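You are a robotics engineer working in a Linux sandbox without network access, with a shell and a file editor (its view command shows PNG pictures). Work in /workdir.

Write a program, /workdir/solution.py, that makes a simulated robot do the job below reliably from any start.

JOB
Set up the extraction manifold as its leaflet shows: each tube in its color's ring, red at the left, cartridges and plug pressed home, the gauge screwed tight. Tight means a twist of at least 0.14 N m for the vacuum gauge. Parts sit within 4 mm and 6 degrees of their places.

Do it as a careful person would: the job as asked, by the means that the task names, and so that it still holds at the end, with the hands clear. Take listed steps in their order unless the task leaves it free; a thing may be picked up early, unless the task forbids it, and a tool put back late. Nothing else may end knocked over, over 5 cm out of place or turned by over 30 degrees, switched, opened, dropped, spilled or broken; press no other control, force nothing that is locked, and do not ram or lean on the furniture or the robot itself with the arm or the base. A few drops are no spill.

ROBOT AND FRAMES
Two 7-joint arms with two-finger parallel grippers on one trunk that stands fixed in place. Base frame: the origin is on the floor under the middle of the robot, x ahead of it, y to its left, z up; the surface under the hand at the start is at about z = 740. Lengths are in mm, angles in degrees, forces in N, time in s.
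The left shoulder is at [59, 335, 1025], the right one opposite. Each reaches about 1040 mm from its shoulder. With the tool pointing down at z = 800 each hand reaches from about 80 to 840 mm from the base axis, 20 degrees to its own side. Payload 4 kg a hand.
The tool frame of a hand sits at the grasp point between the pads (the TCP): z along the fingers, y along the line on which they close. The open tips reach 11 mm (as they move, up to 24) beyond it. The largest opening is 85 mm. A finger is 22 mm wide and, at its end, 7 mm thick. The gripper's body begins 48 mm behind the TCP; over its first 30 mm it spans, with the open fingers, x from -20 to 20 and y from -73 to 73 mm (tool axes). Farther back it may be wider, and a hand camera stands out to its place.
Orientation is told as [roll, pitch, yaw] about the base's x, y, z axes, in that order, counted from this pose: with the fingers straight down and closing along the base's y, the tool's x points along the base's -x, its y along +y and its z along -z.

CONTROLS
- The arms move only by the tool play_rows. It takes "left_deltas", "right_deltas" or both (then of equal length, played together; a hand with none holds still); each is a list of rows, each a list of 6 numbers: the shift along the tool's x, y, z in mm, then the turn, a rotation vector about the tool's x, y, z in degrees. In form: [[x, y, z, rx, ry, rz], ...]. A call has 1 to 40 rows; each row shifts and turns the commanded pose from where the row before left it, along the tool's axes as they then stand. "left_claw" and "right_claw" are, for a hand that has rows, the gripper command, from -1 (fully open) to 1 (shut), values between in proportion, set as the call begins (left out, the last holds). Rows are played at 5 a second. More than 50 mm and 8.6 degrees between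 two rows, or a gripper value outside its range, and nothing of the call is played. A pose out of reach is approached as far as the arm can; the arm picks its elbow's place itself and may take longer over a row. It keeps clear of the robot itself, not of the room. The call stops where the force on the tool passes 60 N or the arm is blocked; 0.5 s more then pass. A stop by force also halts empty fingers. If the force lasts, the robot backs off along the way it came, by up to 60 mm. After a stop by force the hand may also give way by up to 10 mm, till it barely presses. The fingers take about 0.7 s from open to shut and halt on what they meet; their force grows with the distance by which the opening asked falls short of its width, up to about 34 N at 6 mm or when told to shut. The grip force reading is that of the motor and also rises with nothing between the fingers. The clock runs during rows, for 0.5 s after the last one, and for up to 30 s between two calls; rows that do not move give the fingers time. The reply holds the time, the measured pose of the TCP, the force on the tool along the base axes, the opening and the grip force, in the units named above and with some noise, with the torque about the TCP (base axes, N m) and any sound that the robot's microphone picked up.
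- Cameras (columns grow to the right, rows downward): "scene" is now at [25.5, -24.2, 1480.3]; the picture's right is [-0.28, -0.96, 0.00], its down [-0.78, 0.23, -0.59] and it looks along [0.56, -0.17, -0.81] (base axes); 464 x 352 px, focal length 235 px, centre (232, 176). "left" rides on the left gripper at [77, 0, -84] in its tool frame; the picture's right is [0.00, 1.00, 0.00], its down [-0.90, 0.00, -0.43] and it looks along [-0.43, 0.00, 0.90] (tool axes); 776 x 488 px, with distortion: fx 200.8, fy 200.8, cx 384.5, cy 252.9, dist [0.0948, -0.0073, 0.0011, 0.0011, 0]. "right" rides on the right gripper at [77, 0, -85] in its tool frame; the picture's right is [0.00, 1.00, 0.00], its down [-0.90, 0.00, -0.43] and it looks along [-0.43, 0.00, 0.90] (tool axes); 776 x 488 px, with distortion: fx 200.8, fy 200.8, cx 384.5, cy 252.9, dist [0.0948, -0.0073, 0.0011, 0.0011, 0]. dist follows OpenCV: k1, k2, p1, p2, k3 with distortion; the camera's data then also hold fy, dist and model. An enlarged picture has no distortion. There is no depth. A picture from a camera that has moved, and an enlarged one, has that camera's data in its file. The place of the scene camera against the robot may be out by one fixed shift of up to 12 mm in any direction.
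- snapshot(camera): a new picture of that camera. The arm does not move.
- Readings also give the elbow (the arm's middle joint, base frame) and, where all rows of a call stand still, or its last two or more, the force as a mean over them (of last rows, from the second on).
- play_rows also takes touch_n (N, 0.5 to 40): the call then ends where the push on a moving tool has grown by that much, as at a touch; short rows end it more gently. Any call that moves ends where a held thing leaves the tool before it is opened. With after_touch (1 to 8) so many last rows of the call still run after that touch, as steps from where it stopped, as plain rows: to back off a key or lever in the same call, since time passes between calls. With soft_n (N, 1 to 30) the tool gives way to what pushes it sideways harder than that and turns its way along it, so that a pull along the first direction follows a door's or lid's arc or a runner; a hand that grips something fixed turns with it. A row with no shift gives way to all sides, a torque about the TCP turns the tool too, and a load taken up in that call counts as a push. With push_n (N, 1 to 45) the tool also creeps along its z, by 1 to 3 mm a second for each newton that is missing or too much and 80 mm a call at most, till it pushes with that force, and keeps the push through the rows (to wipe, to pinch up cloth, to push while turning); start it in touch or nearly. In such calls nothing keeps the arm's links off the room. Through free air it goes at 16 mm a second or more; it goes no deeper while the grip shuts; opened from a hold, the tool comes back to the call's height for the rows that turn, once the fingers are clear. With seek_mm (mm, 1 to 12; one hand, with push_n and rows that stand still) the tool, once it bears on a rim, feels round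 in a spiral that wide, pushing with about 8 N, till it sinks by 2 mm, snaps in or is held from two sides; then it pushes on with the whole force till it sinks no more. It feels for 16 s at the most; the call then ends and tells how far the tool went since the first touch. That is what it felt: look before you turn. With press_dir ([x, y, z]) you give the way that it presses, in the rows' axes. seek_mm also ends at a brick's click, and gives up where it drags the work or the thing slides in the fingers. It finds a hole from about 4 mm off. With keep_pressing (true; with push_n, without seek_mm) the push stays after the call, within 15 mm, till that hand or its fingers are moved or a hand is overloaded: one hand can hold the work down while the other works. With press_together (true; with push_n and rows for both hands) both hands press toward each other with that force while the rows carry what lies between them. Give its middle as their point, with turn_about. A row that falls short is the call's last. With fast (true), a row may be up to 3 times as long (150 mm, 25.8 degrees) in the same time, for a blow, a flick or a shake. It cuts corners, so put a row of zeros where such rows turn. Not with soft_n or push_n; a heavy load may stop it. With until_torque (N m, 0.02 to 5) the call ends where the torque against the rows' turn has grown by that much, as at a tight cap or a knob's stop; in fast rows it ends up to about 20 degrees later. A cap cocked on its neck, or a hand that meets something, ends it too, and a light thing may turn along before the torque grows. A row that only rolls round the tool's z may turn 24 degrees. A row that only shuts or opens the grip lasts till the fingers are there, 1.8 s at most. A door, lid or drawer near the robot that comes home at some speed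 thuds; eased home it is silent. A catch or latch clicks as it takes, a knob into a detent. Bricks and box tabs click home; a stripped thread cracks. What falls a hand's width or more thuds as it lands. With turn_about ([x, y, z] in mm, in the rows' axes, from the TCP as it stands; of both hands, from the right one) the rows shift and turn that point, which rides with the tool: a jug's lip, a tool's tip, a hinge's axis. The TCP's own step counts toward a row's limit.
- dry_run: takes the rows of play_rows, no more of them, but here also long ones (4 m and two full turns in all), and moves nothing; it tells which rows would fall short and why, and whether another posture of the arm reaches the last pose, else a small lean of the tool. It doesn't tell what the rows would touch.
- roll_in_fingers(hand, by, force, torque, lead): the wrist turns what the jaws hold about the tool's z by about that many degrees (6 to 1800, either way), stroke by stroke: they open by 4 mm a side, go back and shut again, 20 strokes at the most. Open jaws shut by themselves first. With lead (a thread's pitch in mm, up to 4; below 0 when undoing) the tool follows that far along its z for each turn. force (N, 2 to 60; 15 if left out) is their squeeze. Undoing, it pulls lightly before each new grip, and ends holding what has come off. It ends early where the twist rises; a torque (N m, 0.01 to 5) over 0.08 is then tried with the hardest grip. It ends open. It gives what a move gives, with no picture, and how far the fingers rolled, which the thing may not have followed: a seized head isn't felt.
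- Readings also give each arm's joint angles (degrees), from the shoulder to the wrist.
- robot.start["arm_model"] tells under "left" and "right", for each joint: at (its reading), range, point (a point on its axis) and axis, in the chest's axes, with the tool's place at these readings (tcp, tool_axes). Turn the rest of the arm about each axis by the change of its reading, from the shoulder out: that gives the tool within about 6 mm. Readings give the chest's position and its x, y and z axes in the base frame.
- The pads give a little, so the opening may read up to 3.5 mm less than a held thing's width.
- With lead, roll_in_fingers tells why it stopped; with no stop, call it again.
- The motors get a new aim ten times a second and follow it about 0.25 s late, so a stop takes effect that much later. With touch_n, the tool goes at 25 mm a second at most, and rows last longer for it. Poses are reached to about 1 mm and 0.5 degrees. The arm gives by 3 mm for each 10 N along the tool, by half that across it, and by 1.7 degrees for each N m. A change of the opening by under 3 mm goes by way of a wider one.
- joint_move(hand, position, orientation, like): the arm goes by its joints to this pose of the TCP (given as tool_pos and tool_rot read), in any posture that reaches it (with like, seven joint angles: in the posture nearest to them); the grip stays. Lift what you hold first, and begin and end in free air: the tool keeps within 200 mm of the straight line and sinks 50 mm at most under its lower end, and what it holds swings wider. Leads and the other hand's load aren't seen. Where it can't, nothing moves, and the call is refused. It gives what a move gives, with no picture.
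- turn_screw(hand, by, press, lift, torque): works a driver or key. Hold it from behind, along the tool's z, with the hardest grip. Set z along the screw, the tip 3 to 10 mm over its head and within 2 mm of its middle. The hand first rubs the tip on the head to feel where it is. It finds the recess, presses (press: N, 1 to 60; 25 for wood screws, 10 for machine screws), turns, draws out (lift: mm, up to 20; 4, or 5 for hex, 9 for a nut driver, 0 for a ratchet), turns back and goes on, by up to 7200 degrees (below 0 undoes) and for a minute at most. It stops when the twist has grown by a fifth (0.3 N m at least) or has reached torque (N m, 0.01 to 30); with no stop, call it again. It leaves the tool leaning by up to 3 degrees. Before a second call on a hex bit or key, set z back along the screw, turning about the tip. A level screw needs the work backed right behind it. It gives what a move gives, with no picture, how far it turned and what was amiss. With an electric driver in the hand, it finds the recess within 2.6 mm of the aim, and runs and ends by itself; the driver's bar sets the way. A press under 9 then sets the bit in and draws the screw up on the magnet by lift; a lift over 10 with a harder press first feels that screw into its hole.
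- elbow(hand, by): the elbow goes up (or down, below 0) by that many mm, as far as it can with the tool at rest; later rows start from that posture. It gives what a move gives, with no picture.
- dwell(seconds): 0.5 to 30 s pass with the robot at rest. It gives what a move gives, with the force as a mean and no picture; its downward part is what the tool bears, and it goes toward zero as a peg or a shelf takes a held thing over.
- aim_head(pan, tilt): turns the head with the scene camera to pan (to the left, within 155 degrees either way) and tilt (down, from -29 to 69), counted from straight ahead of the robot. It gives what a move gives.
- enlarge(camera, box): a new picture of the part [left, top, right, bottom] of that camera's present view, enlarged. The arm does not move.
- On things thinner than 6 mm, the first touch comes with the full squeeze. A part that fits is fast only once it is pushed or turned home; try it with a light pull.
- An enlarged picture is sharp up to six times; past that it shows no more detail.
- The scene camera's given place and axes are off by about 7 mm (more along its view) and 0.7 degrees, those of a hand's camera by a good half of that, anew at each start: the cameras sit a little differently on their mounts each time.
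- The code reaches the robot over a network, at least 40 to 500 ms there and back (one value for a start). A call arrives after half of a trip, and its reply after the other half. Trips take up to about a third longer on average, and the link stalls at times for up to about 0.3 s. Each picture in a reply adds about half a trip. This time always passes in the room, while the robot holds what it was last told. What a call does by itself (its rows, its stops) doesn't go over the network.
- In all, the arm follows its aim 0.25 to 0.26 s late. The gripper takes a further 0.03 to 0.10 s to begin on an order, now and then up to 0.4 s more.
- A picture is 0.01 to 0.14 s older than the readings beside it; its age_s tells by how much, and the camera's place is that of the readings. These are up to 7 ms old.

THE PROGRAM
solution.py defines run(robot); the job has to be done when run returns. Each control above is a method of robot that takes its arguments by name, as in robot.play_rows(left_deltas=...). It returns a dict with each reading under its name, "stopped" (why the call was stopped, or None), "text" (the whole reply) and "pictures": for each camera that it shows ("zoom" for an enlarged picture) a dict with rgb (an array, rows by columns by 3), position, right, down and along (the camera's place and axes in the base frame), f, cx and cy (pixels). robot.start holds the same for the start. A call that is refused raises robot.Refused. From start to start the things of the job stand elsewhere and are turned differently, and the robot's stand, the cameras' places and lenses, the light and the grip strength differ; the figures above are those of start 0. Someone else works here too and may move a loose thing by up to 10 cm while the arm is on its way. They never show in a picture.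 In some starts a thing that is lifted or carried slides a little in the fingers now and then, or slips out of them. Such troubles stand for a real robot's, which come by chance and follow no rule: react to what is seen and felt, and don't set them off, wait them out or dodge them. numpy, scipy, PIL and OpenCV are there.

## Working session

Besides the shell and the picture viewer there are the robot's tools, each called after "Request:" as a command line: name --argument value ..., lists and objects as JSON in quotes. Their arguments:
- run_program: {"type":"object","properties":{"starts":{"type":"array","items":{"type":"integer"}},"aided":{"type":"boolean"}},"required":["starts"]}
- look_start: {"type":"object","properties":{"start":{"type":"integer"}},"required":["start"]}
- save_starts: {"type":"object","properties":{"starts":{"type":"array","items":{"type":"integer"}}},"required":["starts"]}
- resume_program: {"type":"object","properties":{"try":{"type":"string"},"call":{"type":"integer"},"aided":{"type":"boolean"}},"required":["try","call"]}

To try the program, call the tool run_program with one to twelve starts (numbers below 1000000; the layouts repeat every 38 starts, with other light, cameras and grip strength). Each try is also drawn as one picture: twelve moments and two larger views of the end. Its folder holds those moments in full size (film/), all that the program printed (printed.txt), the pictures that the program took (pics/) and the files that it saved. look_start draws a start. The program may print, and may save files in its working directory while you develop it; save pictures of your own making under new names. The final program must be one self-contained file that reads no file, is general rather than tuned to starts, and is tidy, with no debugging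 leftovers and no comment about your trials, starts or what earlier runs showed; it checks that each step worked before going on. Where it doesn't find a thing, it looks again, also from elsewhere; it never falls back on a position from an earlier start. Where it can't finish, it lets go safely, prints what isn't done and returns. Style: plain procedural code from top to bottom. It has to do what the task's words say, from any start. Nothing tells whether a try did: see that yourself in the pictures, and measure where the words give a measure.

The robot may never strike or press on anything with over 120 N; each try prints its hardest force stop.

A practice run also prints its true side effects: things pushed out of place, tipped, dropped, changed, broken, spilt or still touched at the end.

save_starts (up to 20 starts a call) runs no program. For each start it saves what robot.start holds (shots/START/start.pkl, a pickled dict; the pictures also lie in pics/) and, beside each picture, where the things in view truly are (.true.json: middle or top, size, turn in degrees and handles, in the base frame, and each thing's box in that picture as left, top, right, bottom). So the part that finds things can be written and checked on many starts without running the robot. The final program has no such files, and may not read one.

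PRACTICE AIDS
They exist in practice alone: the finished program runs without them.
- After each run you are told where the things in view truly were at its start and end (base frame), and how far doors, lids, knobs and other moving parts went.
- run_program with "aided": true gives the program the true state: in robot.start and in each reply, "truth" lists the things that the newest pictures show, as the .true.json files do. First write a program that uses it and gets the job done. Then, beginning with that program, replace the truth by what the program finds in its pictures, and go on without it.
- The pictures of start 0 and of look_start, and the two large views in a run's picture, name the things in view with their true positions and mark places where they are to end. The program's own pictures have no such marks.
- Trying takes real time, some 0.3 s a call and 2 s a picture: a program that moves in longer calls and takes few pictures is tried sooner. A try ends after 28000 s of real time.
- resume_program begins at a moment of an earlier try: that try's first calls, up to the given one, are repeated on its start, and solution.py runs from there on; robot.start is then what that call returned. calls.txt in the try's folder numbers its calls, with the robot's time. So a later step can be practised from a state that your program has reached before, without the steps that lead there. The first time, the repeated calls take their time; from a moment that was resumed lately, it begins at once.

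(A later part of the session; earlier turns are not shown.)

```bash
cd /workdir; cat src/10_head.py src/20_models.py; cat dev/build.py dev/devtail.py dev/ed.py
```

```text
"""Sets up the solid phase extraction manifold as its leaflet shows.

Order of work: the rack into the tank (red ring away from the valve block), the four tubes, the lid,
the four cartridges, the vent plug in the rear port, the vacuum gauge in the front port.
Things are found by fitting outline models to the hand cameras' pictures. Grips and paths are
chosen against a model of the arms and the bench. Lengths are in mm, poses are 4 x 4 matrices.
"""
import functools
import itertools
import time  # dev

import cv2
import numpy as np
from scipy.ndimage import map_coordinates
from scipy.spatial.transform import Rotation

TABLE = 740.0
HANDS = ("left", "right")
UP = np.array([0.0, 0.0, 1.0])
FINGERS_DOWN = np.diag([-1.0, 1.0, -1.0, 1.0])

state = {}      # the robot, its newest readings, its arms and cameras, what it holds and what is done
things = {}     # name -> pose


class Setback(Exception):
    """A step did not work out; it may be tried again."""


# ---------------------------------------------------------------- poses

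def shift(x=0.0, y=0.0, z=0.0):
    x, y, z = np.broadcast_arrays(x, y, z)
    pose = np.tile(np.eye(4), x.shape + (1, 1))
    pose[..., :3, 3] = np.stack([x, y, z], -1)
    return pose


def turn(axis, degrees):
    angle = np.radians(np.asarray(degrees, float))
    i, j = {"x": (1, 2), "y": (2, 0), "z": (0, 1)}[axis]
    pose = np.tile(np.eye(4), angle.shape + (1, 1))
    pose[..., i, i] = pose[..., j, j] = np.cos(angle)
    pose[..., j, i] = np.sin(angle)
    pose[..., i, j] = -np.sin(angle)
    return pose


def nudge(step):
    """The pose of a shift (mm) and a rotation vector (degrees)."""
    pose = shift(*step[:3])
    pose[:3, :3] = cv2.Rodrigues(np.radians(np.array(step[3:6], float)))[0]
    return pose


def step_between(a, b):
    change = inverse(a) @ b
    return np.r_[change[:3, 3], Rotation.from_matrix(change[:3, :3]).as_rotvec(degrees=True)]


def carry(pose, points):
    return np.asarray(points, float) @ np.swapaxes(pose[..., :3, :3], -1, -2) + pose[..., None, :3, 3]


def spot(pose, x=0.0, y=0.0, z=0.0):
    return pose[..., :3, :3] @ np.array([x, y, z]) + pose[..., :3, 3]


def norm(v):
    return np.linalg.norm(v, axis=-1)


def unit(v):
    return v / (norm(v)[..., None] + 1e-9)


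def dot(a, b):
    return (a * b).sum(-1)


def yaw_of(pose):
    return np.degrees(np.arctan2(pose[1, 0], pose[0, 0]))


def tilt_of(pose):
    return np.degrees(np.arccos(np.clip(pose[..., 2, 2], -1, 1)))


def along(origin, axis):
    """A pose with this origin and z axis whose y axis is level."""
    heading = np.degrees(np.arctan2(axis[..., 1], axis[..., 0]))
    tilt = np.degrees(np.arccos(np.clip(axis[..., 2], -1, 1)))
    return shift(*np.moveaxis(origin, -1, 0)) @ turn("z", heading) @ turn("y", tilt)


def grid(*axes):
    return np.array(list(itertools.product(*axes)), float).T


def inverse(pose):
    return np.linalg.inv(pose)


# ---------------------------------------------------------------- the things

HUES = {"red": (190, 50, 45), "yellow": (200, 160, 50), "green": (50, 130, 70), "blue": (50, 80, 160),
        "teal": (40, 100, 125), "purple": (110, 70, 150)}
SHADES = [*HUES, "light", "dark", "glass", "busy"]
RING_COLOURS = ("red", "yellow", "green", "blue")
ROW = (-57.0, -19.0, 19.0, 57.0)        # rings of the rack and ports of the lid, along their length
PLUG_PORT, GAUGE_PORT = (134.0, 26.0), (134.0, -26.0)
WIDE_SOCKETS = [(x, y) for x in (-24.2, 21.8) for y in (-92.4, -48.4, -4.4, 39.6)]
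SMALL_SOCKETS = [(-24.2, 89.5), (24.8, 89.5)]


def samples(shade, x, y, z, radius, angle, spun=1, upright=0, out=(1, 0), face=(0, 0), back=(0, 0), limit=0.1):
    """Points of an outline at which a shade falls off towards `out`, one row each.

    A point lies at `radius` and `angle` from (x, y, z); a spun one counts its angle from the viewer's side.
    Directions are (radial, axial). A point shows when `face` looks at the viewer and `back` does not.
    """
    limit = limit if any(face) else -1
    columns = (x, y, z, radius, np.radians(angle), spun, upright, *out, *face, *back, limit, SHADES.index(shade))
    return np.stack(np.broadcast_arrays(*columns), -1).reshape(-1, len(columns)).astype(float)


def circle(shade, radius, z, at=(0, 0), count=16, face=(0, 1), **sides):
    return samples(shade, *at, z, radius, (np.arange(count) + 0.5) * 360 / count, face=face, **sides)


def flanks(shade, radius, low, high, at=(0, 0), count=4, **sides):
    heights = low + (high - low) * (np.arange(count) + 0.5) / count
    return samples(shade, *at, heights, radius, np.array([[-90], [90]]), upright=1, **sides)


def corner(shade, radius, z, end, at=(0, 0), count=16):
    """The edge of a cylinder's upper (1) or lower (-1) end, where it stands against the background."""
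    return np.vstack([circle(shade, radius, z, at, count, out=(1, end), face=face, back=back, limit=0)
                      for face, back in (((0, end), (1, 0)), ((1, 0), (0, end)))])


def band(shade, radius, low, high, count):
    rims = [circle(shade, radius, z, count=20, out=(0, end), face=(1, 0)) for z, end in ((low, -1), (high, 1))]
    return np.vstack([flanks(shade, radius, low, high, count=count), *rims])


def frame(shade, x0, x1, half, z, sides="ends long", step=14, **facing):
    """The edges of a level rectangle."""
    rows = []
    facing = {"face": (0, 1), "spun": 0} | facing
    if "long" in sides:
        xs = np.arange(x0 + 5, x1 - 4, step)
        rows += [samples(shade, xs, sign * half, z, 0, 90 * sign, **facing) for sign in (-1, 1)]
    ys = np.linspace(5 - half, half - 5, int(2 * half / step) + 2)
    rows += [samples(shade, x, ys, z, 0, angle, **facing)
             for x, angle, side in ((x0, 180, "first"), (x1, 0, "last")) if side in sides or "ends" in sides]
    return np.vstack(rows)


def block(x0, x1, half, low, high, y=0.0):
    """A solid: its middle (x, y), its bottom and top, its half lengths and the radius that rounds it."""
    return [(x0 + x1) / 2, y, low, high, (x1 - x0) / 2, half, 0]


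def drum(radius, low, high, at=(0, 0)):
    return [*at, low, high, 0, 0, radius]


def tank_kind(*rim):
    return {
        "outline": np.vstack([
            *rim, frame("dark", 112, 154, 40, 35.4, "long last", 9, back=(1, 0)),
            frame("teal", -103.5, 157.7, 42.7, 4.7, face=(1, 0), out=(1, -1), limit=0),
            *[circle("yellow", 9.5, 48.5, port, back=(1, 0)) for port in (PLUG_PORT, GAUGE_PORT)],
            *[circle("yellow", 3.6, 46.8, port, out=(-1, 0)) for port in (PLUG_PORT, GAUGE_PORT)]]),
        "marks": [("yellow", 6, (*port, 48)) for port in (PLUG_PORT, GAUGE_PORT)], "clear": 0.8,
        "solids": np.array([
            block(-104, 158, 43, 0, 12), block(100, 154, 40, 0, 40), block(154, 176, 5, 21, 33),
            block(-100, 100, 2.5, 0, 97, 34.5), block(-100, 100, 2.5, 0, 97, -34.5), block(-100, -95, 37, 0, 97),
            block(95, 100, 37, 0, 97), drum(9, 40, 49, PLUG_PORT), drum(9, 40, 49, GAUGE_PORT)])}


def tube_kind(colour, x):
    return {
        "outline": np.vstack([band(colour, 7.9, 52.6, 69.6, 6), flanks("dark", 8, 8, 48, count=3),
                              corner("dark", 8, 75.5, 1, count=8)]),
        "in hand": [flanks("glass", 7.5, 0, 36, count=5), corner("glass", 7.5, 2.5, -1, count=32)],
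        "marks": [(colour, 6, 61, 6, 6)], "clear": 0.62, "solids": np.array([drum(8, 0, 75)]), "length": 75,
        "holds": [(45, 75, 8)], "faces": (0, 75, 5),
        "base": "rack", "seats": [(x, 0, 4)], "mouth": 41, "slack": 3, "rise": 115}


def barrel(shade, radius, tip):
    return np.vstack([flanks(shade, radius, 13, 70, count=12), flanks(shade, tip, 1, 8),
                      corner(shade, tip - 0.6, 1.9 - tip, -1, count=6)])


def slab(length, half, low, high):
    """A light plate's edges, where they stand against the background, from whichever side it is seen."""
    return np.vstack([frame("light", -length, length, half, z, step=8, face=face, back=back, out=(1, end), limit=0)
                      for z, end in ((low, -1), (high, 1)) for face, back in (((0, end), (1, 0)), ((1, 0), (0, end)))])


def ladder():
    """The light strips that a rack on its side turns upwards: the edges of its base, its ring plate and its posts."""
    between_rings = (-76, -41, -35, -3, 3, 35, 41, 76)
    plates = [samples("light", xs, y, z, 0, 90, spun=0, out=(0, end), face=(1, 0))
              for xs, y, edges in ((np.arange(-85, 86, 10), 28.5, (0, 4.3)), (between_rings, 22, (39.2, 45.4)))
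              for z, end in zip(edges, (-1, 1))]
    posts = [samples("light", side * x, 12, np.arange(14, 80, 7), 0, 90 - 90 * side * out, spun=0, upright=1)
             for side in (-1, 1) for x, out in ((80.3, -1), (86, 1))]
    return np.vstack(plates + posts)


def stem_end(shade, z):
    return samples(shade, 0, 0, z, 3.2, np.arange(-75, 76, 25), out=(1, -1), face=(0, -1), limit=-0.8)


# outline, marks: what a thing looks like, and the patches by which it is first noticed
# in hand:        more of its outline, for when it is held up against any background
# clear:          the share of the outline that a clear picture bears out
# length, holds:  round parts only; their origin is the lower end, and they may be held at (bottom, top, radius)
# faces:          or by two end faces: (bottom, top, how far the fingertips reach past the axis)
# base, seats:    the thing it goes into, and where
# mouth, slack:   how far above its seat it enters, and how far above it a stop still counts as home
# rise:           from what height above its seat it is clear of its neighbours
KINDS = {
    "leaflet": {"solids": np.array([block(-120, 310, 480, -300, 2, -270)])},
    "tank": tank_kind(frame("dark", -99, 99, 36, 96.2), frame("dark", -95.1, 95.1, 32.1, 96.2, out=(-1, 0))),
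    "covered tank": tank_kind(),
    "holder": {
        "outline": np.vstack([*[circle("light", 14.1, 30.7, at, 12) for at in WIDE_SOCKETS],
                              *[circle("light", 10, 18.6, at, 12) for at in SMALL_SOCKETS],
                              frame("dark", -45, 45, 113.2, 1.6)]),
        "marks": [("dark", 5, (*at, 30)) for at in WIDE_SOCKETS] + [("dark", 5, (*at, 18)) for at in SMALL_SOCKETS],
        "clear": 0.67,
        "solids": np.array([block(-44, 44, 112, 0, 5), *[drum(14, 5, 32, at) for at in WIDE_SOCKETS],
                            *[drum(10, 5, 20, at) for at in SMALL_SOCKETS]])},
    "rack": {
        "outline": np.vstack([circle(colour, radius, 45.9, (x, 0), out=(out, 0))
                              for colour, x in zip(RING_COLOURS, ROW) for radius, out in ((15.3, 1), (11, -1))]),
        "marks": [(colour, 11, (x, 0, 46)) for colour, x in zip(RING_COLOURS, ROW)], "clear": 0.9,
        "solids": np.array([block(-92, 92, 29, 0, 4), block(-81, 81, 22, 0, 46),
                            block(-86, -80, 12, 0, 80), block(80, 86, 12, 0, 80)]),
        "base": "tank", "seats": [(0, 0, 14)], "mouth": 83, "slack": 5, "rise": 115},
    "lid": {
        "outline": np.vstack([
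            *[part for x in ROW for part in (corner("teal", 7, 52.2, 1, (x, 0)), corner("teal", 6.5, 42.7, -1, (x, 0)),
                                             flanks("teal", 6.5, 43, 52, (x, 0), 1))],
            frame("light", -99.8, 99.8, 36.8, 26.8, back=(1, 0)),
            frame("light", -99.8, 99.8, 36.8, 20.5, face=(1, 0), out=(1, -1), limit=0)]),
        "marks": [("teal", 5, (x, 0, 49)) for x in ROW[:2]], "clear": 0.83,
        "solids": np.array([block(-95, 95, 32, 0, 20), block(-100, 100, 37, 20, 27.5), block(-82, 82, 13, 27.5, 42),
                            *[drum(10, 42, 55, (x, 0)) for x in ROW]]),
        "base": "tank", "seats": [(0, 0, 77)], "mouth": 20, "slack": 6, "rise": 55},
    **{f"{colour} tube": tube_kind(colour, x) for colour, x in zip(RING_COLOURS, ROW)},
    "cartridge": {
        "outline": np.vstack([
            band("purple", 7.5, 49.4, 54.4, 3), flanks("light", 7.2, 14, 70, count=8), corner("light", 11, 74.7, 1),
            circle("light", 11, 74.7, limit=0.5), circle("light", 6.4, 74.7, count=12, out=(-1, 0), limit=0.5),
            flanks("light", 1.9, 1, 9, count=3), corner("light", 1.2, 0, -1, count=6)]),
        "in hand": [barrel("busy", 8.5, 2.7), barrel("glass", 7.4, 1.9), corner("busy", 11.6, 74, 1),
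                    circle("busy", 11.7, 74.7, limit=0.3)],
        "marks": [("purple", 4, 52, 6.5, 8)], "clear": 0.55,
        "solids": np.array([drum(2, 0, 10), drum(7.8, 10, 72.5), drum(11, 72.5, 75)]), "length": 75,
        "holds": [(14, 72.5, 7.8), (72.5, 75, 11)], "faces": (0, 75, 5),
        "base": "lid", "seats": [(x, 0, 43.5) for x in ROW], "mouth": 10.5, "slack": 1.5, "rise": 110},
    "plug": {
        "outline": np.vstack([flanks("red", 7.4, 11, 26), corner("red", 7.5, 27.9, 1), corner("red", 7, 8.9, -1),
                              flanks("red", 3.8, 2, 7, count=3, face=(0, -1), limit=-0.6)]),
        "in hand": [stem_end("red", 1)],
        "marks": [("red", 6, 18, 0, 6)], "clear": 0.72,
        "solids": np.array([drum(4, 0, 9), drum(8, 9, 29)]), "length": 29, "holds": [(9, 28, 8)], "faces": (0, 29, 5),
        "base": "tank", "seats": [(*PLUG_PORT, 41.5)], "mouth": 7.5, "slack": 1.5, "rise": 60},
    "gauge": {
        "outline": np.vstack([
            circle("light", 18.3, 35.3, count=24, limit=0.2), flanks("dark", 20.2, 20, 34),
            corner("dark", 20.3, 35.3, 1, count=24), corner("dark", 19.6, 17.8, -1, count=24),
            flanks("yellow", 3.7, 1, 8, count=3, face=(0, -1), limit=-0.4),
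            flanks("yellow", 7, 10, 16, count=3, face=(0, -1), limit=-0.3)]),
        "in hand": [stem_end("yellow", 0)],
        "marks": [("light", 11, 36, 0, 14), ("dark", 12, 27, 0, 8), ("yellow", 5, 9, 0, 7)], "clear": 0.72,
        "solids": np.array([drum(4, 0, 9), drum(8, 9, 18), drum(20, 18, 36)]), "length": 36,
        "holds": [(18, 36, 20)], "faces": (18, 36, -10),
        "base": "tank", "seats": [(*GAUGE_PORT, 46.5)], "mouth": 4, "slack": 1.8, "rise": 60},
}
# rolls, rim: by how much a fallen thing may have rolled about its length, and its long upper edge (y, z) then
KINDS |= {"fallen rack": KINDS["rack"] | {"outline": ladder(), "clear": 0.75, "seats": np.zeros((0, 3)),
                                          "rolls": [99], "rim": (28.5, 2)},
          "fallen lid": KINDS["lid"] | {"outline": slab(99.8, 36.8, 20.5, 26.8), "seats": np.zeros((0, 3)),
                                        "rolls": range(19, 140, 15), "rim": (36.8, 23.6)}}
KINDS |= {f"held {name}": kind | {"outline": np.vstack([kind["outline"], *kind.get("in hand", [])])}
          for name, kind in KINDS.items() if "base" in kind}
SPINS = turn("z", np.arange(0, 360, 15))
LARGE = ("tank", "holder", "rack", "lid")
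SNAPPING = ("cartridge", "plug")
ROUND = (*[colour + " tube" for colour in RING_COLOURS], *[f"cartridge {k}" for k in (1, 2, 3, 4)], "plug", "gauge")


def kind_of(name):
    if name == "tank" and is_placed("lid"):
        return "covered tank"
    return "fallen " * (name in state["fallen"]) + name.rstrip(" 1234")


def is_placed(name):
    return name in state["placed"]


def is_done(name):
    return name in state["fixed" if kind_of(name) in SNAPPING else "placed"]


def under_lid(name):
    return name in state["fixed"] and (name == "rack" or "tube" in name)


def middle(kind, pose):
    """The middle of the well-seen end of a round part, or the origin of a large thing."""
    return spot(pose, z=KINDS[kind].get("length", 0) * 0.68)


def lowest_point(kind, poses):
    if "length" not in KINDS[kind]:
        return carry(poses, np.vstack(hulls(kind)))[..., 2].min(-1)
    solids, rise = KINDS[kind]["solids"], poses[..., 2, 2, None]
    ends = np.minimum(solids[:, 2] * rise, solids[:, 3] * rise) - solids[:, 6] * np.sqrt(1 - np.minimum(rise ** 2, 1))
    return poses[..., 2, 3] + ends.min(-1)


def hulls(kind):
    """For each solid of a thing, points whose hull it is."""
    ring = np.c_[np.cos(np.arange(8) * np.pi / 4), np.sin(np.arange(8) * np.pi / 4)]
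    return [np.array([(*((x, y) + np.sign(way.round(3)) * (half_x, half_y) + way * radius), z)
                      for way in ring for z in (low, high)])
            for x, y, low, high, half_x, half_y, radius in KINDS[kind]["solids"]]


def spine(kind):
    """Balls (x, y, z, radius) along the axis of a round part."""
    return np.array([(0, 0, z, radius) for *_, low, high, _, _, radius in KINDS[kind]["solids"]
                     for z in np.arange(low + 1, high, 4)])


def gap_to(solids, points):
    """How far points are from the nearest of some solids."""
    flat = np.maximum(np.abs(points[..., None, :2] - solids[:, :2]) - solids[:, 4:6], 0)
    side = np.hypot(flat[..., 0], flat[..., 1]) - solids[:, 6]
    rise = np.maximum(solids[:, 2] - points[..., None, 2], points[..., None, 2] - solids[:, 3])
    return (np.hypot(np.maximum(side, 0), np.maximum(rise, 0)) + np.minimum(np.maximum(side, rise), 0)).min(-1)


def clearance(poses, balls, without=(), most=25.0):
    """For each pose, the least gap between balls (x, y, z, radius) that ride on it and the known things."""
    points = carry(poses, balls[..., :3])
    radii = np.broadcast_to(balls[..., 3], points.shape[:-1])
    gaps = np.full(radii.shape, most)
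    for name, pose in things.items():
        if name not in without and name != state["held"]:
            corners = np.vstack(hulls(kind_of(name)))
            local = carry(inverse(pose), points)
            near = np.maximum(corners.min(0) - local, local - corners.max(0)).max(-1) < radii + most
            gaps[near] = np.minimum(gaps[near], gap_to(KINDS[kind_of(name)]["solids"], local[near]) - radii[near])
    return gaps.min(-1)


def spun(kind, poses):
    """The poses, each followed by those that the thing's symmetry makes the same."""
    turns = SPINS if "length" in KINDS[kind] else SPINS[::12] if kind == "lid" else SPINS[:1]
    return (np.reshape(poses, (-1, 1, 4, 4)) @ turns).reshape(-1, 4, 4)


def free_seats(name):
    """The seats that other things have left for this one, with all its spins."""
    kind = kind_of(name)
    seats = things[KINDS[kind]["base"]] @ shift(*np.transpose(KINDS[kind]["seats"]))
    taken = [spot(things[other]) for other in state["placed"] if other != name and kind_of(other) == kind]
    return spun(kind, [seat for seat in seats if all(norm(spot(seat) - at) > 15 for at in taken)])


def seat_under(name, pose):
    """The seat in which a thing sits if it has this pose, or None."""
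    kind, base = kind_of(name), KINDS[kind_of(name)].get("base")
    aside, above, lean = (12, 16, 16) if kind == "cartridge" else (5.5, 3.2, 9)
    if base in things and (base == "tank" or is_placed(base)):
        for seat in free_seats(name):
            x, y, z = middle(kind, pose) - middle(kind, seat)
            straight = tilt_of(pose) < lean if name in ROUND else norm(step_between(seat, pose)[3:]) < 4
            if np.hypot(x, y) < aside and -max(above, 8) < z < above and straight:
                return seat
    return None
import sys,glob,re
s=''.join(open(f).read() for f in sorted(glob.glob('/workdir/src/*.py')))
if 'final' in sys.argv: s=''.join(l for l in s.splitlines(True) if not l.rstrip().endswith('# dev'))
else: s+=open('/workdir/dev/devtail.py').read()
compile(s,'solution.py','exec'); open('/workdir/solution.py','w').write(s); print(len(s.splitlines()),'lines')


np.set_printoptions(suppress=True, precision=1, linewidth=220)
LOG = []
def log(*a):
    if not LOG: LOG.append(open("log.txt", "w"))
    print("[%d %.0f]" % (state.get("calls", 0), state["reply"]["t"] if "reply" in state else 0), *a, file=LOG[0], flush=True)
DUMPS = []
TRUTH = [None]
def save_dumps():
    import pickle
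    pickle.dump(DUMPS, open("dumps.pkl", "wb"))
def dump(view):
    import copy
    DUMPS.append(copy.deepcopy({"number": view["number"], "hand": view["hand"], "things": things, "tool": tool_pose(view["hand"]), "opening": reading(view["hand"], "gripper_width"),
                  "joints": reading(view["hand"], "joint angles"), "truth": TRUTH[0], "fits": [],
                  "state": {k: v for k, v in state.items() if k not in ("robot", "reply", "lens")}}))
    save_dumps()
def note_fit(view, name, pose):
    [d for d in DUMPS if d["number"] == view["number"]][0]["fits"].append((name, pose.copy()))
class Spy:
    def __init__(self, robot): self.robot = robot
    def __getattr__(self, name): return getattr(self.robot, name)
    def enlarge(self, **k):
        reply = self.robot.enlarge(**k); TRUTH[0] = reply.get("truth"); return reply
plain_run = run
def run(robot):
    import traceback
    try: plain_run(Spy(robot))
    except Exception: log(traceback.format_exc()); raise
    save_dumps()
    log("END cpu %.0f" % time.process_time(), len(state["placed"]), state["tight"])
def sub(f, a, b, n=1):
    f=F.get(f,f); s=open(f).read(); assert s.count(a)>=1, (f,a); assert n!=1 or s.count(a)==1, (f,a,s.count(a)); open(f,'w').write(s.replace(a,b))
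def between(f, start, end, new):
    f=F.get(f,f); s=open(f).read(); i=s.index(start); j=s.index(end,i) if end else len(s); open(f,'w').write(s[:i]+new+s[j:])
F={k:'/workdir/src/'+v for k,v in dict(H='10_head.py',M='20_models.py',V='30_vision.py',A='40_arm.py',P='50_plan.py',W='60_move.py',J='70_job.py').items()}
```

```bash
cd /workdir; cat src/30_vision.py
```

```text
# ---------------------------------------------------------------- seeing

FLAT = np.array([50, 50, 0.05, 0.02, 0.02, 20])     # the freedom of a thing that stays at its height and tilt
LOOSE = np.array([50, 50, 50, 30, 30, 30])


def shade_maps(rgb):
    """One map for each shade, white-balanced on the greys, scaled so that a clear edge is a step of about 1."""
    image = cv2.GaussianBlur(rgb.astype(np.float32), (0, 0), 0.8) + 10
    for spread in (0.3, 0.12):
        tints = (image / image.mean(2, keepdims=True))[::4, ::4]
        greys = tints[np.ptp(tints, axis=2) < spread]
        if len(greys) > 100:
            image /= np.median(greys, axis=0)
    light = image.mean(2)
    chroma = (image - light[..., None]) / (light[..., None] + 25)
    maps = []
    for rgb in HUES.values():
        hue = unit(np.array(rgb) - np.mean(rgb))
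        maps.append(np.maximum(chroma @ hue - 1.5 * np.abs(chroma @ np.cross(hue, unit(np.ones(3)))), 0) / 0.15)
    glass = cv2.GaussianBlur(chroma[..., 1] - chroma[..., 0], (0, 0), 1.0) / 0.04
    light = np.log(light) / 0.2
    busy = cv2.GaussianBlur(np.tanh(20 * np.hypot(*np.gradient(light))), (0, 0), 0.8)
    return np.array([*maps, light, -light, glass, busy], np.float32)


def new_view(hand, picture):
    camera = shift(*picture["position"])
    camera[:3, :3] = Rotation.from_matrix(np.array([picture[k] for k in ("right", "down", "along")]).T).as_matrix()
    return {"hand": hand, "camera": camera, "f": picture["f"], "centre": np.array([picture["cx"], picture["cy"]]) - 0.5,
            "maps": shade_maps(picture["rgb"]), "hidden": np.zeros(picture["rgb"].shape[:2], np.uint8), "spots": {}}


def camera_of(view):
    return view["camera"] @ state["mount"][view["hand"]]


def project(view, points):
    """Pixels of points, their depth, and whether they are in the picture."""
    local = (points - spot(camera_of(view))) @ camera_of(view)[:3, :3]
    depth = np.maximum(local[..., 2], 1)
    pixels = local[..., :2] / depth[..., None] * view["f"] + view["centre"]
    inside = (depth > 30) & (pixels > 3).all(-1) & (pixels < np.array(view["maps"].shape[:0:-1]) - 4).all(-1)
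    return pixels, depth, inside


def covered(view, bodies):
    """The view without what lies behind these convex bodies, each given by its points."""
    hidden = view["hidden"].copy()
    for points in bodies:
        cv2.fillConvexPoly(hidden, cv2.convexHull(project(view, points)[0].clip(-5000, 5000).astype(np.int32)), 1)
    return view | {"hidden": cv2.dilate(hidden, np.ones((7, 7), np.uint8))}


def trace(outline, pose, view):
    """An outline as a view would show it: points, pixels, pixel normals, pixels per mm, and two masks."""
    x, y, z, radius, angle, spun, upright = outline.T[:7]
    eye = spot(inverse(pose) @ camera_of(view))[..., None, :]
    angle = angle + spun * np.arctan2(eye[..., 1] - y, eye[..., 0] - x)
    radial = np.stack([np.cos(angle), np.sin(angle), 0 * angle], -1)
    local = outline[:, :3] + radius[:, None] * radial
    out, face, back = (outline[:, k, None] * radial + outline[:, k + 1, None] * UP for k in (7, 9, 11))
    sight = unit(eye - local)
    across = np.cross(np.where(upright[:, None] > 0, UP, np.cross(UP, radial)), sight)
    facing = (dot(face, sight) > outline[:, 13]) & (dot(back, sight) <= 0) & (norm(across) > 0.3)
    across = across * np.sign(dot(across, out))[..., None] @ np.swapaxes(pose[..., :3, :3], -1, -2)
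    points = carry(pose, local)
    pixels, depth, inside = project(view, points)
    column, row = np.moveaxis((pixels * inside[..., None]).astype(int), -1, 0)
    shown = facing & inside & (view["hidden"][row, column] == 0)
    return points, pixels, unit(across @ camera_of(view)[:3, :2]), view["f"] / depth, facing, shown


def rough_match(outline, poses, view, reach=2.5):
    """For each pose, the share of the outline that lies within `reach` of a fitting edge, and the share in view."""
    _, pixels, normals, scale, facing, shown = trace(outline, poses, view)
    ends = np.rint(pixels + np.multiply.outer([-reach, reach], normals * scale[..., None])).astype(int)
    height, width = view["maps"].shape[1:]
    rows, columns = ends[..., 1].clip(0, height - 1), ends[..., 0].clip(0, width - 1)
    inner, outer = view["maps"][outline[:, 14].astype(int), rows, columns]
    count = np.maximum(facing.sum(-1), 1)
    return (np.clip(inner - outer, -0.5, 1) * shown).sum(-1) / count, shown.sum(-1) / count


def find_edges(outline, pose, view, reach):
    """The edges of the picture that lie within `reach` mm of an outline."""
    points, pixels, normals, scale, facing, shown = trace(outline, pose, view)
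    pixels, normals, shade = pixels[shown], normals[shown], outline[shown, 14]
    span = np.maximum(reach * scale[shown], 2.5)
    offsets = span[:, None] * np.linspace(-1, 1, 21)

    def level(gap):
        at = pixels[:, None] + (offsets + gap)[..., None] * normals[:, None]
        return map_coordinates(view["maps"], [shade[:, None] + 0 * offsets, at[..., 1], at[..., 0]],
                               order=1, mode="nearest")

    gap = np.clip(0.5 * scale[shown], 1.2, 2.5)[:, None]
    fall = level(-gap) - level(gap)
    crests = fall[:, 1:-1] * (fall[:, 1:-1] >= np.maximum(fall[:, :-2], fall[:, 2:]))
    best = (np.sqrt(np.maximum(crests, 0)) * np.exp(-0.7 * np.linspace(-0.9, 0.9, 19) ** 2)).argmax(1) + 1
    before, peak, after = (fall[np.arange(len(best)), best + k] for k in (-1, 0, 1))
    fine = np.clip(0.5 * (before - after) / np.minimum(before - 2 * peak + after, -1e-6), -1, 1)
    offset = (best + fine - 10) / 10 * span
    weight = np.clip(peak / 0.6, 0, 1) * (peak >= np.maximum(before, after))
    return {"local": carry(inverse(pose), points[shown]), "pixels": pixels + offset[:, None] * normals,
            "normals": normals, "weight": weight, "share": shown.sum() / max(facing.sum(), 1),
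            "hits": weight * np.exp(-(offset / np.maximum(scale[shown], 1.0) / 1.2) ** 2)}


def match(kind, pose, views):
    """How well the views bear out this pose (about 1 for a clear sight), and in how many views' worth the thing is."""
    edges = [find_edges(KINDS[kind]["outline"], pose, view, 2.0) for view in views]
    hits = sum(e["share"] * e["hits"].mean() for e in edges if e["share"])
    seen = sum(e["share"] for e in edges)
    return hits / max(seen, 0.3) / KINDS[kind]["clear"], seen


def edge_equations(edges, pose, pivot, view, reach):
    """Weighted pixel errors of the edges, and how they change as the thing moves about `pivot` or the camera moves."""
    camera = camera_of(view)
    points = carry(pose, edges["local"])
    pixels, depth, _ = project(view, points)
    error = dot(edges["pixels"] - pixels, edges["normals"])
    slant = -dot(edges["normals"], pixels - view["centre"]) / view["f"]
    pull = np.c_[edges["normals"], slant] * (view["f"] / depth)[:, None] @ camera[:3, :3].T
    noise = np.maximum(0.25 * view["f"] / depth, 0.5)
    weight = edges["weight"] / noise / np.sqrt(1 + (error / (0.8 * reach * noise)) ** 2) ** 1.5
    by_thing, by_camera = (np.c_[pull @ axes[:3, :3], np.radians(np.cross(points - spot(axes), pull)) @ axes[:3, :3]]
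                           for axes in (pivot, camera))
    return error * weight, by_thing * weight[:, None], -by_camera * weight[:, None]


def fit(kind, pose, views, freedom, reaches=(4, 2.5, 1.5, 1), pivot=None):
    """Moves a pose onto the views' edges. `freedom` is the doubt in mm and degrees along and about a pivot's axes."""
    pivot = shift(*middle(kind, pose)) if pivot is None else pivot
    rest, step = inverse(pivot) @ pose, np.zeros(6)
    stiffness = np.diag(1 / np.square(freedom))
    for reach in reaches:
        found = [(find_edges(KINDS[kind]["outline"], pose, view, reach), view) for view in views]
        for _ in range(3):
            parts = [edge_equations(e, pose, pivot @ shift(*step[:3]), view, reach) for e, view in found]
            errors, slopes = (np.concatenate([part[k] for part in parts]) for k in (0, 1))
            step += np.linalg.solve(slopes.T @ slopes + stiffness, slopes.T @ errors - stiffness @ step)
            pose = pivot @ nudge(step) @ rest
    return pose


def end_for_end(kind, pose, views):
    """The pose of a round part, or, if it lies and the views prefer that, the one turned about its mark."""
    if not 45 < tilt_of(pose) < 135:
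        return pose
    mark = shift(z=KINDS[kind]["marks"][0][2])
    turned = fit(kind, pose @ mark @ turn("y", 180) @ inverse(mark), views, np.array([2, 2, 2, 5, 5, 5]))
    return turned if match(kind, turned, views)[0] > match(kind, pose, views)[0] + 0.03 else pose


def spot_map(view, shade, size):
    """How much each pixel looks like the middle of a patch of this shade and size."""
    if (shade, size) not in view["spots"]:
        sigma = size * view["f"] / (spot(view["camera"])[2] - TABLE - 20)
        image = cv2.resize(view["maps"][SHADES.index(shade)], None, fx=0.5, fy=0.5, interpolation=cv2.INTER_AREA)
        view["spots"][shade, size] = (cv2.GaussianBlur(image, (0, 0), sigma / 2)
                                      - cv2.GaussianBlur(image, (0, 0), sigma * 1.2))
    return view["spots"][shade, size]


def spot_rays(view, shade, size, most):
    """The rays to the strongest patches on the bench, each scaled to fall by 1."""
    image = spot_map(view, shade, size)
    rows, columns = np.nonzero((image >= cv2.dilate(image, np.ones((7, 7)))) & (image > 0.05))
    pixels = np.c_[columns, rows][np.argsort(-image[rows, columns])] * 2 + 0.5
    rays = np.c_[(pixels - view["centre"]) / view["f"], np.ones(len(pixels))] @ camera_of(view)[:3, :3].T
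    rays = rays[rays[:, 2] < -0.2]
    rays = rays / -rays[:, 2:]
    eye = spot(camera_of(view))
    return rays[on_bench(eye + rays * (eye[2] - TABLE - 40))][:most]


def on_bench(points):
    ahead = carry(inverse(things["leaflet"]), points)
    before_leaflet = (ahead[..., 2] > 2) | (ahead[..., 1] > 210)
    return (points[..., 0] > 220) & (np.abs(points[..., 1] + 80) < 620) & before_leaflet


def distinct(poses, scores, most, apart):
    """Numbers of the best poses, no two of which put the origin and the tips of their axes within `apart`."""
    tips = carry(poses, np.vstack([np.zeros(3), 50 * np.eye(3)]))
    picked, scores = [], scores.copy()
    while len(picked) < most and len(scores) and scores.max() > 0:
        picked.append(scores.argmax())
        scores[norm(tips - tips[picked[-1]]).max(1) < apart] = 0
    return picked


def search_flat(kind, view, freedom):
    """The best pose in one view for a thing that stands on the table, and how well it matches."""
    outline, eye = KINDS[kind]["outline"], spot(camera_of(view))
    poses = []
    for shade, size, anchor in KINDS[kind]["marks"]:
        points = eye + spot_rays(view, shade, size, 7) * (eye[2] - TABLE - anchor[2])
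        poses.append(shift(*points.T)[:, None] @ turn("z", np.arange(0, 360, 3)) @ shift(*-np.array(anchor)))
    poses = np.concatenate(poses).reshape(-1, 4, 4)
    poses = poses[np.argsort(-rough_match(outline[::5], poses, view, 3.5)[0])[:300]]
    fits = [fit(kind, pose, [view], freedom, (6, 4, 2.5, 1.5))
            for pose in poses[distinct(poses, rough_match(outline, poses, view, 3.0)[0], 4, 8)]]
    scores = [np.prod(match(kind, pose, [view])) for pose in fits]
    return (fits[np.argmax(scores)], max(scores)) if fits else (None, 0)


def search_large(kind, views, freedom=FLAT):
    """The pose on the table that most views agree on, and those views, each with the pose that it shows."""
    found = [(*search_flat(kind, view, freedom), view) for view in views]
    found = [item for item in found if item[1] > 0.3]
    if not found:
        return None, []
    support = [own + sum(score for other, score, _ in found if norm(spot(other) - spot(pose)) < 25)
               for pose, own, _ in found]
    best, agreeing = found[np.argmax(support)][0], []
    for pose, _, view in found:
        pose = pose @ turn("z", 180 * (kind == "lid" and pose[:3, 0] @ best[:3, 0] < 0))
        if norm(spot(pose) - spot(best)) < 25 and pose[:3, 0] @ best[:3, 0] > 0.99:
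            agreeing.append((view, pose))
    return shift(*spot(best)[:2], TABLE) @ turn("z", yaw_of(best)), agreeing


def resting_guesses(kind, view):
    """The likeliest poses on the table for each patch that may belong to a round part: (score, pose, ray)."""
    tilt, heading = np.concatenate([grid([tilt], np.arange(0, 360, step)) for tilt, step in (
        (0, 360), (14, 60), (32, 24), (52, 15), (70, 12), (88, 8), (105, 15), (180, 360))], 1)
    attitudes = turn("z", heading) @ turn("y", tilt)
    axes, eye, about = attitudes[:, :3, 2], spot(camera_of(view)), [(0, 0, 0), *spot(SPINS[::3], 1)]
    guesses = []
    for shade, size, height, radius, most in KINDS[kind]["marks"]:
        for ray in spot_rays(view, shade, size, most):
            marks = axes * height + radius * unit(axes * (axes @ ray)[:, None] - ray)
            falls = eye[2] - TABLE + lowest_point(kind, attitudes) - marks[:, 2]
            poses = shift(*(eye + falls[:, None] * ray - marks).T) @ attitudes
            scores = rough_match(KINDS[kind]["outline"][::2], poses, view, size / 2.5 + 1)[0]
            poses = (shift(*np.transpose(about) * size / 3)[:, None] @ poses[np.argsort(-scores)[:16]]).reshape(-1, 4, 4)
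            scores = rough_match(KINDS[kind]["outline"][::2], poses, view, 2.5)[0]
            guesses += [(scores[k], poses[k], ray) for k in distinct(poses, scores, 3, 30)]
    return sorted(guesses, key=lambda guess: -guess[0])[:40]


def room_at_middle(kind, poses):
    return clearance(poses, np.r_[middle(kind, np.eye(4)), 0][None])


def search_round(kind, views):
    """Poses of a round part in any attitude that the views agree on, the best first."""
    guesses = [guess for view in views for guess in resting_guesses(kind, view)]
    if not guesses:
        return []
    lifts = np.arange(0, 110 if state["attempt"] > 1 else 50, 3.5)
    poses = np.array([shift(*np.outer(-ray, lifts)) @ pose for _, pose, ray in guesses])
    hits, seen = np.sum([rough_match(KINDS[kind]["outline"], poses, view, 3.0) for view in views], axis=0)
    poses, scores = poses.reshape(-1, 4, 4), (hits / (seen + 0.7) - lifts / 1000).ravel()
    scores[room_at_middle(kind, poses) < -1] = 0
    fits = []
    for pose in poses[distinct(poses, scores, 24, 14)]:
        near = [view for view in views if project(view, middle(kind, pose))[2]]
        pose = end_for_end(kind, fit(kind, pose, near, LOOSE, (4, 2.5, 1.5)), near) if near else pose
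        score, seen = match(kind, pose, near)
        if lowest_point(kind, pose) > TABLE - 3 and seen > 1.2 and on_bench(middle(kind, pose)):
            fits.append((score * seen / (seen + 0.3) - 0.1 * (tilt_of(pose) > 120) + 0.1 * in_socket(pose), pose))
    log("search", kind, [(round(float(score), 2), middle(kind, pose).round().tolist()) for score, pose in sorted(fits, key=lambda item: -item[0])[:6]])  # dev
    fits = [(score - 0.3 * sum(norm(spot(pose) - spot(other)) < 10 for other in state["missed"]), pose)
            for score, pose in fits if score > 0.55]
    return [pose for _, pose in sorted(fits, key=lambda item: -item[0])]


def long_edges(view, heights):
    """The long straight edges in a view, taken to lie at each of these heights: poses with x along them."""
    grey = np.clip(20 * view["maps"][SHADES.index("light")] - 320, 0, 255).astype(np.uint8)
    lines = cv2.createLineSegmentDetector().detect(grey)[0]
    pixels = np.reshape([] if lines is None else lines, (-1, 2))
    rays = np.c_[(pixels - view["centre"]) / view["f"], np.ones(len(pixels))] @ camera_of(view)[:3, :3].T
    eye = spot(camera_of(view))
    ends = eye + np.multiply.outer(heights - eye[2], rays / np.minimum(rays[:, 2:], -0.1)).reshape(len(heights), -1, 2, 3)
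    middles, ways = ends.mean(2), ends[:, :, 1] - ends[:, :, 0]
    poses = shift(*np.moveaxis(middles, -1, 0)) @ turn("z", np.degrees(np.arctan2(ways[..., 1], ways[..., 0])))
    return poses[:, (norm(ways[0]) > 90) & (norm(ways[0]) < 230) & on_bench(middles[0])]


def search_fallen(kind, views):
    """The pose of a rack or lid that has rolled over about its length, with its y axis upwards; or None."""
    outline, poses = KINDS[kind]["outline"], []
    lying = turn("x", KINDS[kind]["rolls"]) @ shift(0, *-np.array(KINDS[kind]["rim"]))
    flip, slide, aside = grid((0, 180), range(-48, 49, 6), (-2, 2))
    for view in views:
        rims = long_edges(view, TABLE - 1.5 - lowest_point(kind, lying))
        guesses = (rims[:, :, None] @ turn("z", flip) @ shift(slide, aside) @ lying[:, None, None]).reshape(-1, 4, 4)
        poses.append(guesses[distinct(guesses, rough_match(outline[::3], guesses, view)[0], 24, 8)])
    poses = np.concatenate(poses)
    hits, seen = np.sum([rough_match(outline, poses, view, 3.0) for view in views], axis=0)
    fits = [(0.6, None)]
    for pose in poses[distinct(poses, hits / (seen + 0.7), 16, 12)]:
        pose = fit(kind, pose, views, LOOSE, (6, 4, 2.5, 1.5))
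        score, seen = match(kind, pose, views)
        if abs(lowest_point(kind, pose) - TABLE + 1.5) < 6:
            fits.append((score * seen / (seen + 0.7), pose))
    log("search", kind, [(round(float(s), 2), spot(p).round().tolist(), round(tilt_of(p))) for s, p in sorted(fits[1:], key=lambda x: -x[0])[:4]])  # dev
    return max(fits, key=lambda item: item[0])[1]


def in_socket(pose):
    foot = carry(inverse(things.get("holder", np.eye(4))), [spot(pose)])[0]
    return tilt_of(pose) < 10 and norm(foot - np.c_[WIDE_SOCKETS, np.full(8, 5)]).min() < 5


def search_leaflet(views):
    """The leaflet leans back behind the work: first its foot, then its sides."""
    x, yaw = grid(np.arange(650, 950, 2.5), np.arange(-10, 10.1, 0.7))
    poses = shift(x, -150, TABLE + 4.5) @ turn("z", yaw) @ turn("y", -60)
    scores = sum(rough_match(frame("light", 0, 0, 260, 0, "first", 12), poses, view)[0] for view in views)
    if scores.max() > 1:
        poses = poses[scores.argmax()] @ shift(y=np.arange(-250, 300, 2))
        scores = sum(rough_match(frame("light", 0, 200, 210, 0, "long", 10), poses, view)[0] for view in views)
        things["leaflet"] = poses[scores.argmax() if scores.max() > 0.7 else -1]


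def calibrate(views):
    """Finds the large things in every view, fits their places and the cameras' mounts together, and says if it could."""
    poses, sightings = {}, []
    for kind in LARGE:
        best, agreeing = search_large(kind, views, FLAT + [0, 0, 8, 0.5, 0.5, 0])
        for view, pose in agreeing:
            poses[kind] = best
            sightings.append((kind, view, find_edges(KINDS[kind]["outline"], pose, view, 1.5)))
    names = [*HANDS, *poses]
    stiffness = np.diag(1 / np.r_[np.tile([6, 6, 6, 0.6, 0.6, 0.6], 2), np.tile(FLAT, len(poses))] ** 2)
    for reach in (30, 10, 3, 1.5, 1.5, 1, 1):
        if reach < 3:
            sightings = [(kind, view, find_edges(KINDS[kind]["outline"], poses[kind], view, reach))
                         for kind, view, _ in sightings]
        normal, gain = stiffness.copy(), np.zeros(len(stiffness))
        gain[:12] = -stiffness[:12, :12] @ np.concatenate([step_between(np.eye(4), state["mount"][h]) for h in HANDS])
        for kind, view, edges in sightings:
            errors, by_thing, by_camera = edge_equations(edges, poses[kind], poses[kind], view, reach)
            slopes = np.zeros((len(errors), len(names), 6))
            slopes[:, names.index(kind)], slopes[:, names.index(view["hand"])] = by_thing, by_camera
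            slopes = slopes.reshape(len(errors), len(gain))
            normal += slopes.T @ slopes
            gain += slopes.T @ errors
        for name, step in zip(names, np.linalg.solve(normal, gain).reshape(-1, 6)):
            if name in HANDS:
                state["mount"][name] = state["mount"][name] @ nudge(step)
            else:
                poses[name] = poses[name] @ shift(*step[:2]) @ turn("z", step[5])
    things.update(poses)
    return len(poses) > 1


def relocate(name, pose):
    """Notes a thing's new pose; what has been put into it goes along."""
    things[name] = pose
    if is_placed(name):
        note_seated(name, pose)
    for other, seat in state["placed"].items():
        if KINDS[kind_of(other)]["base"] == name:
            relocate(other, pose @ seat)


def settled(kind, pose):
    """A round part's pose with its y axis level; one that stands on a flat end stands straight."""
    axis = pose[:3, 2]
    if kind != "cartridge" and abs(axis[2]) > np.cos(np.radians(6)):
        axis = UP * np.sign(axis[2])
    return along(middle(kind, pose), axis) @ shift(*-middle(kind, np.eye(4)))


def note_seated(name, pose):
    """Notes that a thing sits in its seat at this pose; the lid shuts the rack and the tubes in."""
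    things[name] = pose
    state["placed"][name] = inverse(things[KINDS[kind_of(name)]["base"]]) @ pose
    if name == "lid":
        state["fixed"].update(("rack", *ROUND[:4]))


def unplace(name):
    """Notes that a thing, and so all that was put into it, is no longer in its seat."""
    if is_placed(name):
        del state["placed"][name]
        state["fixed"].discard(name)
        for other in [other for other in state["placed"] if KINDS[kind_of(other)]["base"] == name]:
            unplace(other)


def without_riders(name, pose, views):
    """The views without what the things in their seats would hide of a large thing at this pose."""
    riders = [other for other in state["placed"] if other not in (name, "rack") and not under_lid(other)]
    change = pose @ inverse(things.get(name, pose))
    bodies = [carry(change @ things[other], hull) for other in riders for hull in hulls(kind_of(other))]
    return [covered(view, bodies) for view in views] if name in LARGE else views


def find_again(name, views):
    """The pose of a thing near where it was, or of a large one anywhere on the table; None if no view shows it."""
    def fitted(guess, freedom):
        bare = without_riders(name, guess, views)
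        pose = fit(kind_of(name), guess, bare, freedom)
        pose = end_for_end(kind_of(name), pose, views) if name in ROUND else pose
        return pose, *match(kind_of(name), pose, bare)

    freedoms = [LOOSE] if name in ROUND else [FLAT] if name in ("tank", "holder") else [FLAT, LOOSE]
    fits = [fitted(things[name], freedom) for freedom in freedoms if name in things]
    if name in LARGE and all(score < 0.8 for _, score, _ in fits):
        elsewhere = search_large(kind_of(name), views)[0]
        fits += [] if elsewhere is None else [fitted(elsewhere, FLAT)]
    log("refresh", name, np.round([item[1:] for item in fits], 2).tolist())  # dev
    least = (0.45, 0.5) if name in LARGE or is_placed(name) else (0.65, 1.2)
    clear = [(score - 0.08 * (tilt_of(pose) > 0.2), pose) for pose, score, seen in fits
             if score > least[0] and seen > least[1]]
    if clear:
        return max(clear, key=lambda item: item[0])[1]
    unrefuted = any(seen < 0.4 or score > 0.65 for _, score, seen in fits[:1])
    return things[name] if state["held"] and name in things and unrefuted else None


def refresh(views):
    """Brings what can move, and whether it is in its seat, up to date. Returns the things that no view shows."""
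    wanted = [name for name in LARGE + ROUND if name != state["held"]]
    for name in (name for name in wanted if name not in state["fixed"]):
        if name in state["fallen"]:
            state["fallen"].remove(name)
            things.pop(name, None)
        pose = find_again(name, views)
        if pose is None and name in ("rack", "lid"):
            pose = search_fallen("fallen " + name, views)
            state["fallen"].update([name] * (pose is not None))
        if pose is not None: log("   ", spot(pose), "tilt %.1f" % tilt_of(pose), spot(pose) - spot(things.get(name, pose)), is_placed(name), seat_under(name, pose) is not None)  # dev
        if pose is None or seat_under(name, pose) is None:
            unplace(name)
        if pose is None:
            things.pop(name, None)
        elif name in LARGE or not is_placed(name):
            relocate(name, pose if name in LARGE else settled(kind_of(name), pose))
            note_if_seated(name)
    for kind, names in itertools.groupby([name for name in wanted if name in ROUND and name not in things], kind_of):
        names = list(names)
        for pose in search_round(kind, views):
            room = room_at_middle(kind, pose)
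            if names and room > (1 if kind == "plug" else 3) and clearance(pose, spine(kind), LARGE) > -6:
                things[names[0]] = settled(kind, pose)
                note_if_seated(names.pop(0))
    return [name for name in wanted if name not in things]


def note_if_seated(name):
    seat = seat_under(name, things[name])
    if seat is not None and not is_placed(name):
        note_seated(name, things[name] if name in LARGE else seat)


def track(name, views):
    """Fits a thing anew to close views and returns how far it has moved. One that is gone must be searched for."""
    kind, views = kind_of(name), without_riders(name, things[name], views)
    pose = fit(kind, things[name], views, np.array([4, 4, 0.1, 0.05, 0.05, 4]))
    score, seen = max(match(kind, pose, [view]) for view in views)
    moved = norm(middle(kind, pose) - middle(kind, things[name]))
    log("track", name, np.round([match(kind, pose, [view]) for view in views], 2).tolist(), middle(kind, pose) - middle(kind, things[name]), views[-1]["number"])  # dev
    for view in views: note_fit(view, name, pose)  # dev
    if score > 0.62:
        relocate(name, pose)
        return moved
    if name in state["doubted"] and (seen < 0.3 or score > 0.4):
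        return 0
    state["doubted"].add(name)
    raise lost(f"the {name} is not where it was")


def lost(reason):
    state["stale"] = True
    return Setback(reason)


def track_held(views, tool):
    """Measures how the held thing sits in the fingers and returns how far its ends have slid; None if not seen."""
    kind = "held " + kind_of(state["held"])
    outline, before, pads = KINDS[kind]["outline"], tool @ state["grip"], tool @ shift(z=15)
    x, z, pitch = grid(np.arange(-14, 15, 2), np.arange(-18, 22, 3), np.arange(-36, 37, 3))
    poses = pads @ shift(x, 0, z) @ turn("y", pitch) @ inverse(pads) @ before
    scores = sum(rough_match(outline[::2], poses, view, 1.5)[0] for view in views) - (abs(x) + abs(z)) / 400
    guesses = [np.argmax(scores - 9 * (abs(pitch - near) > 5)) for near in range(-36, 37, 9)]
    fits = [fit(kind, pose, views, np.array([2, 0.5, 2, 1, 3, 1]), (2.5, 1.5, 1, 1), pads)
            for pose in (before, *poses[guesses])]
    ends = np.vstack(hulls(kind))
    slides = np.array([norm(carry(pose, ends) - carry(before, ends)).max() for pose in fits])
    evidence = np.array([sum(weight * (find_edges(outline, pose, view, 2.0)["hits"] - 0.2).sum()
                             for view, weight in zip(views, (0.5, 1))) for pose in fits])
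    oddness = np.array([norm(step_between(before, pose)) for pose in fits])
    best = np.argmax(evidence - np.minimum(oddness / 1.5, 6) - slides / 15)
    log("held", kind, np.round([match(kind, fits[best], [view]) for view in views], 2).tolist(), evidence.round().astype(int), best, step_between(pads, fits[best] @ inverse(before) @ pads), views[-1]["number"])  # dev
    for view in views: note_fit(view, state["held"], fits[best])  # dev
    if max(match(kind, fits[best], [view])[0] for view in views) < 0.4:
        return None
    state["grip"] = inverse(tool) @ fits[best]
    return slides[best]
```

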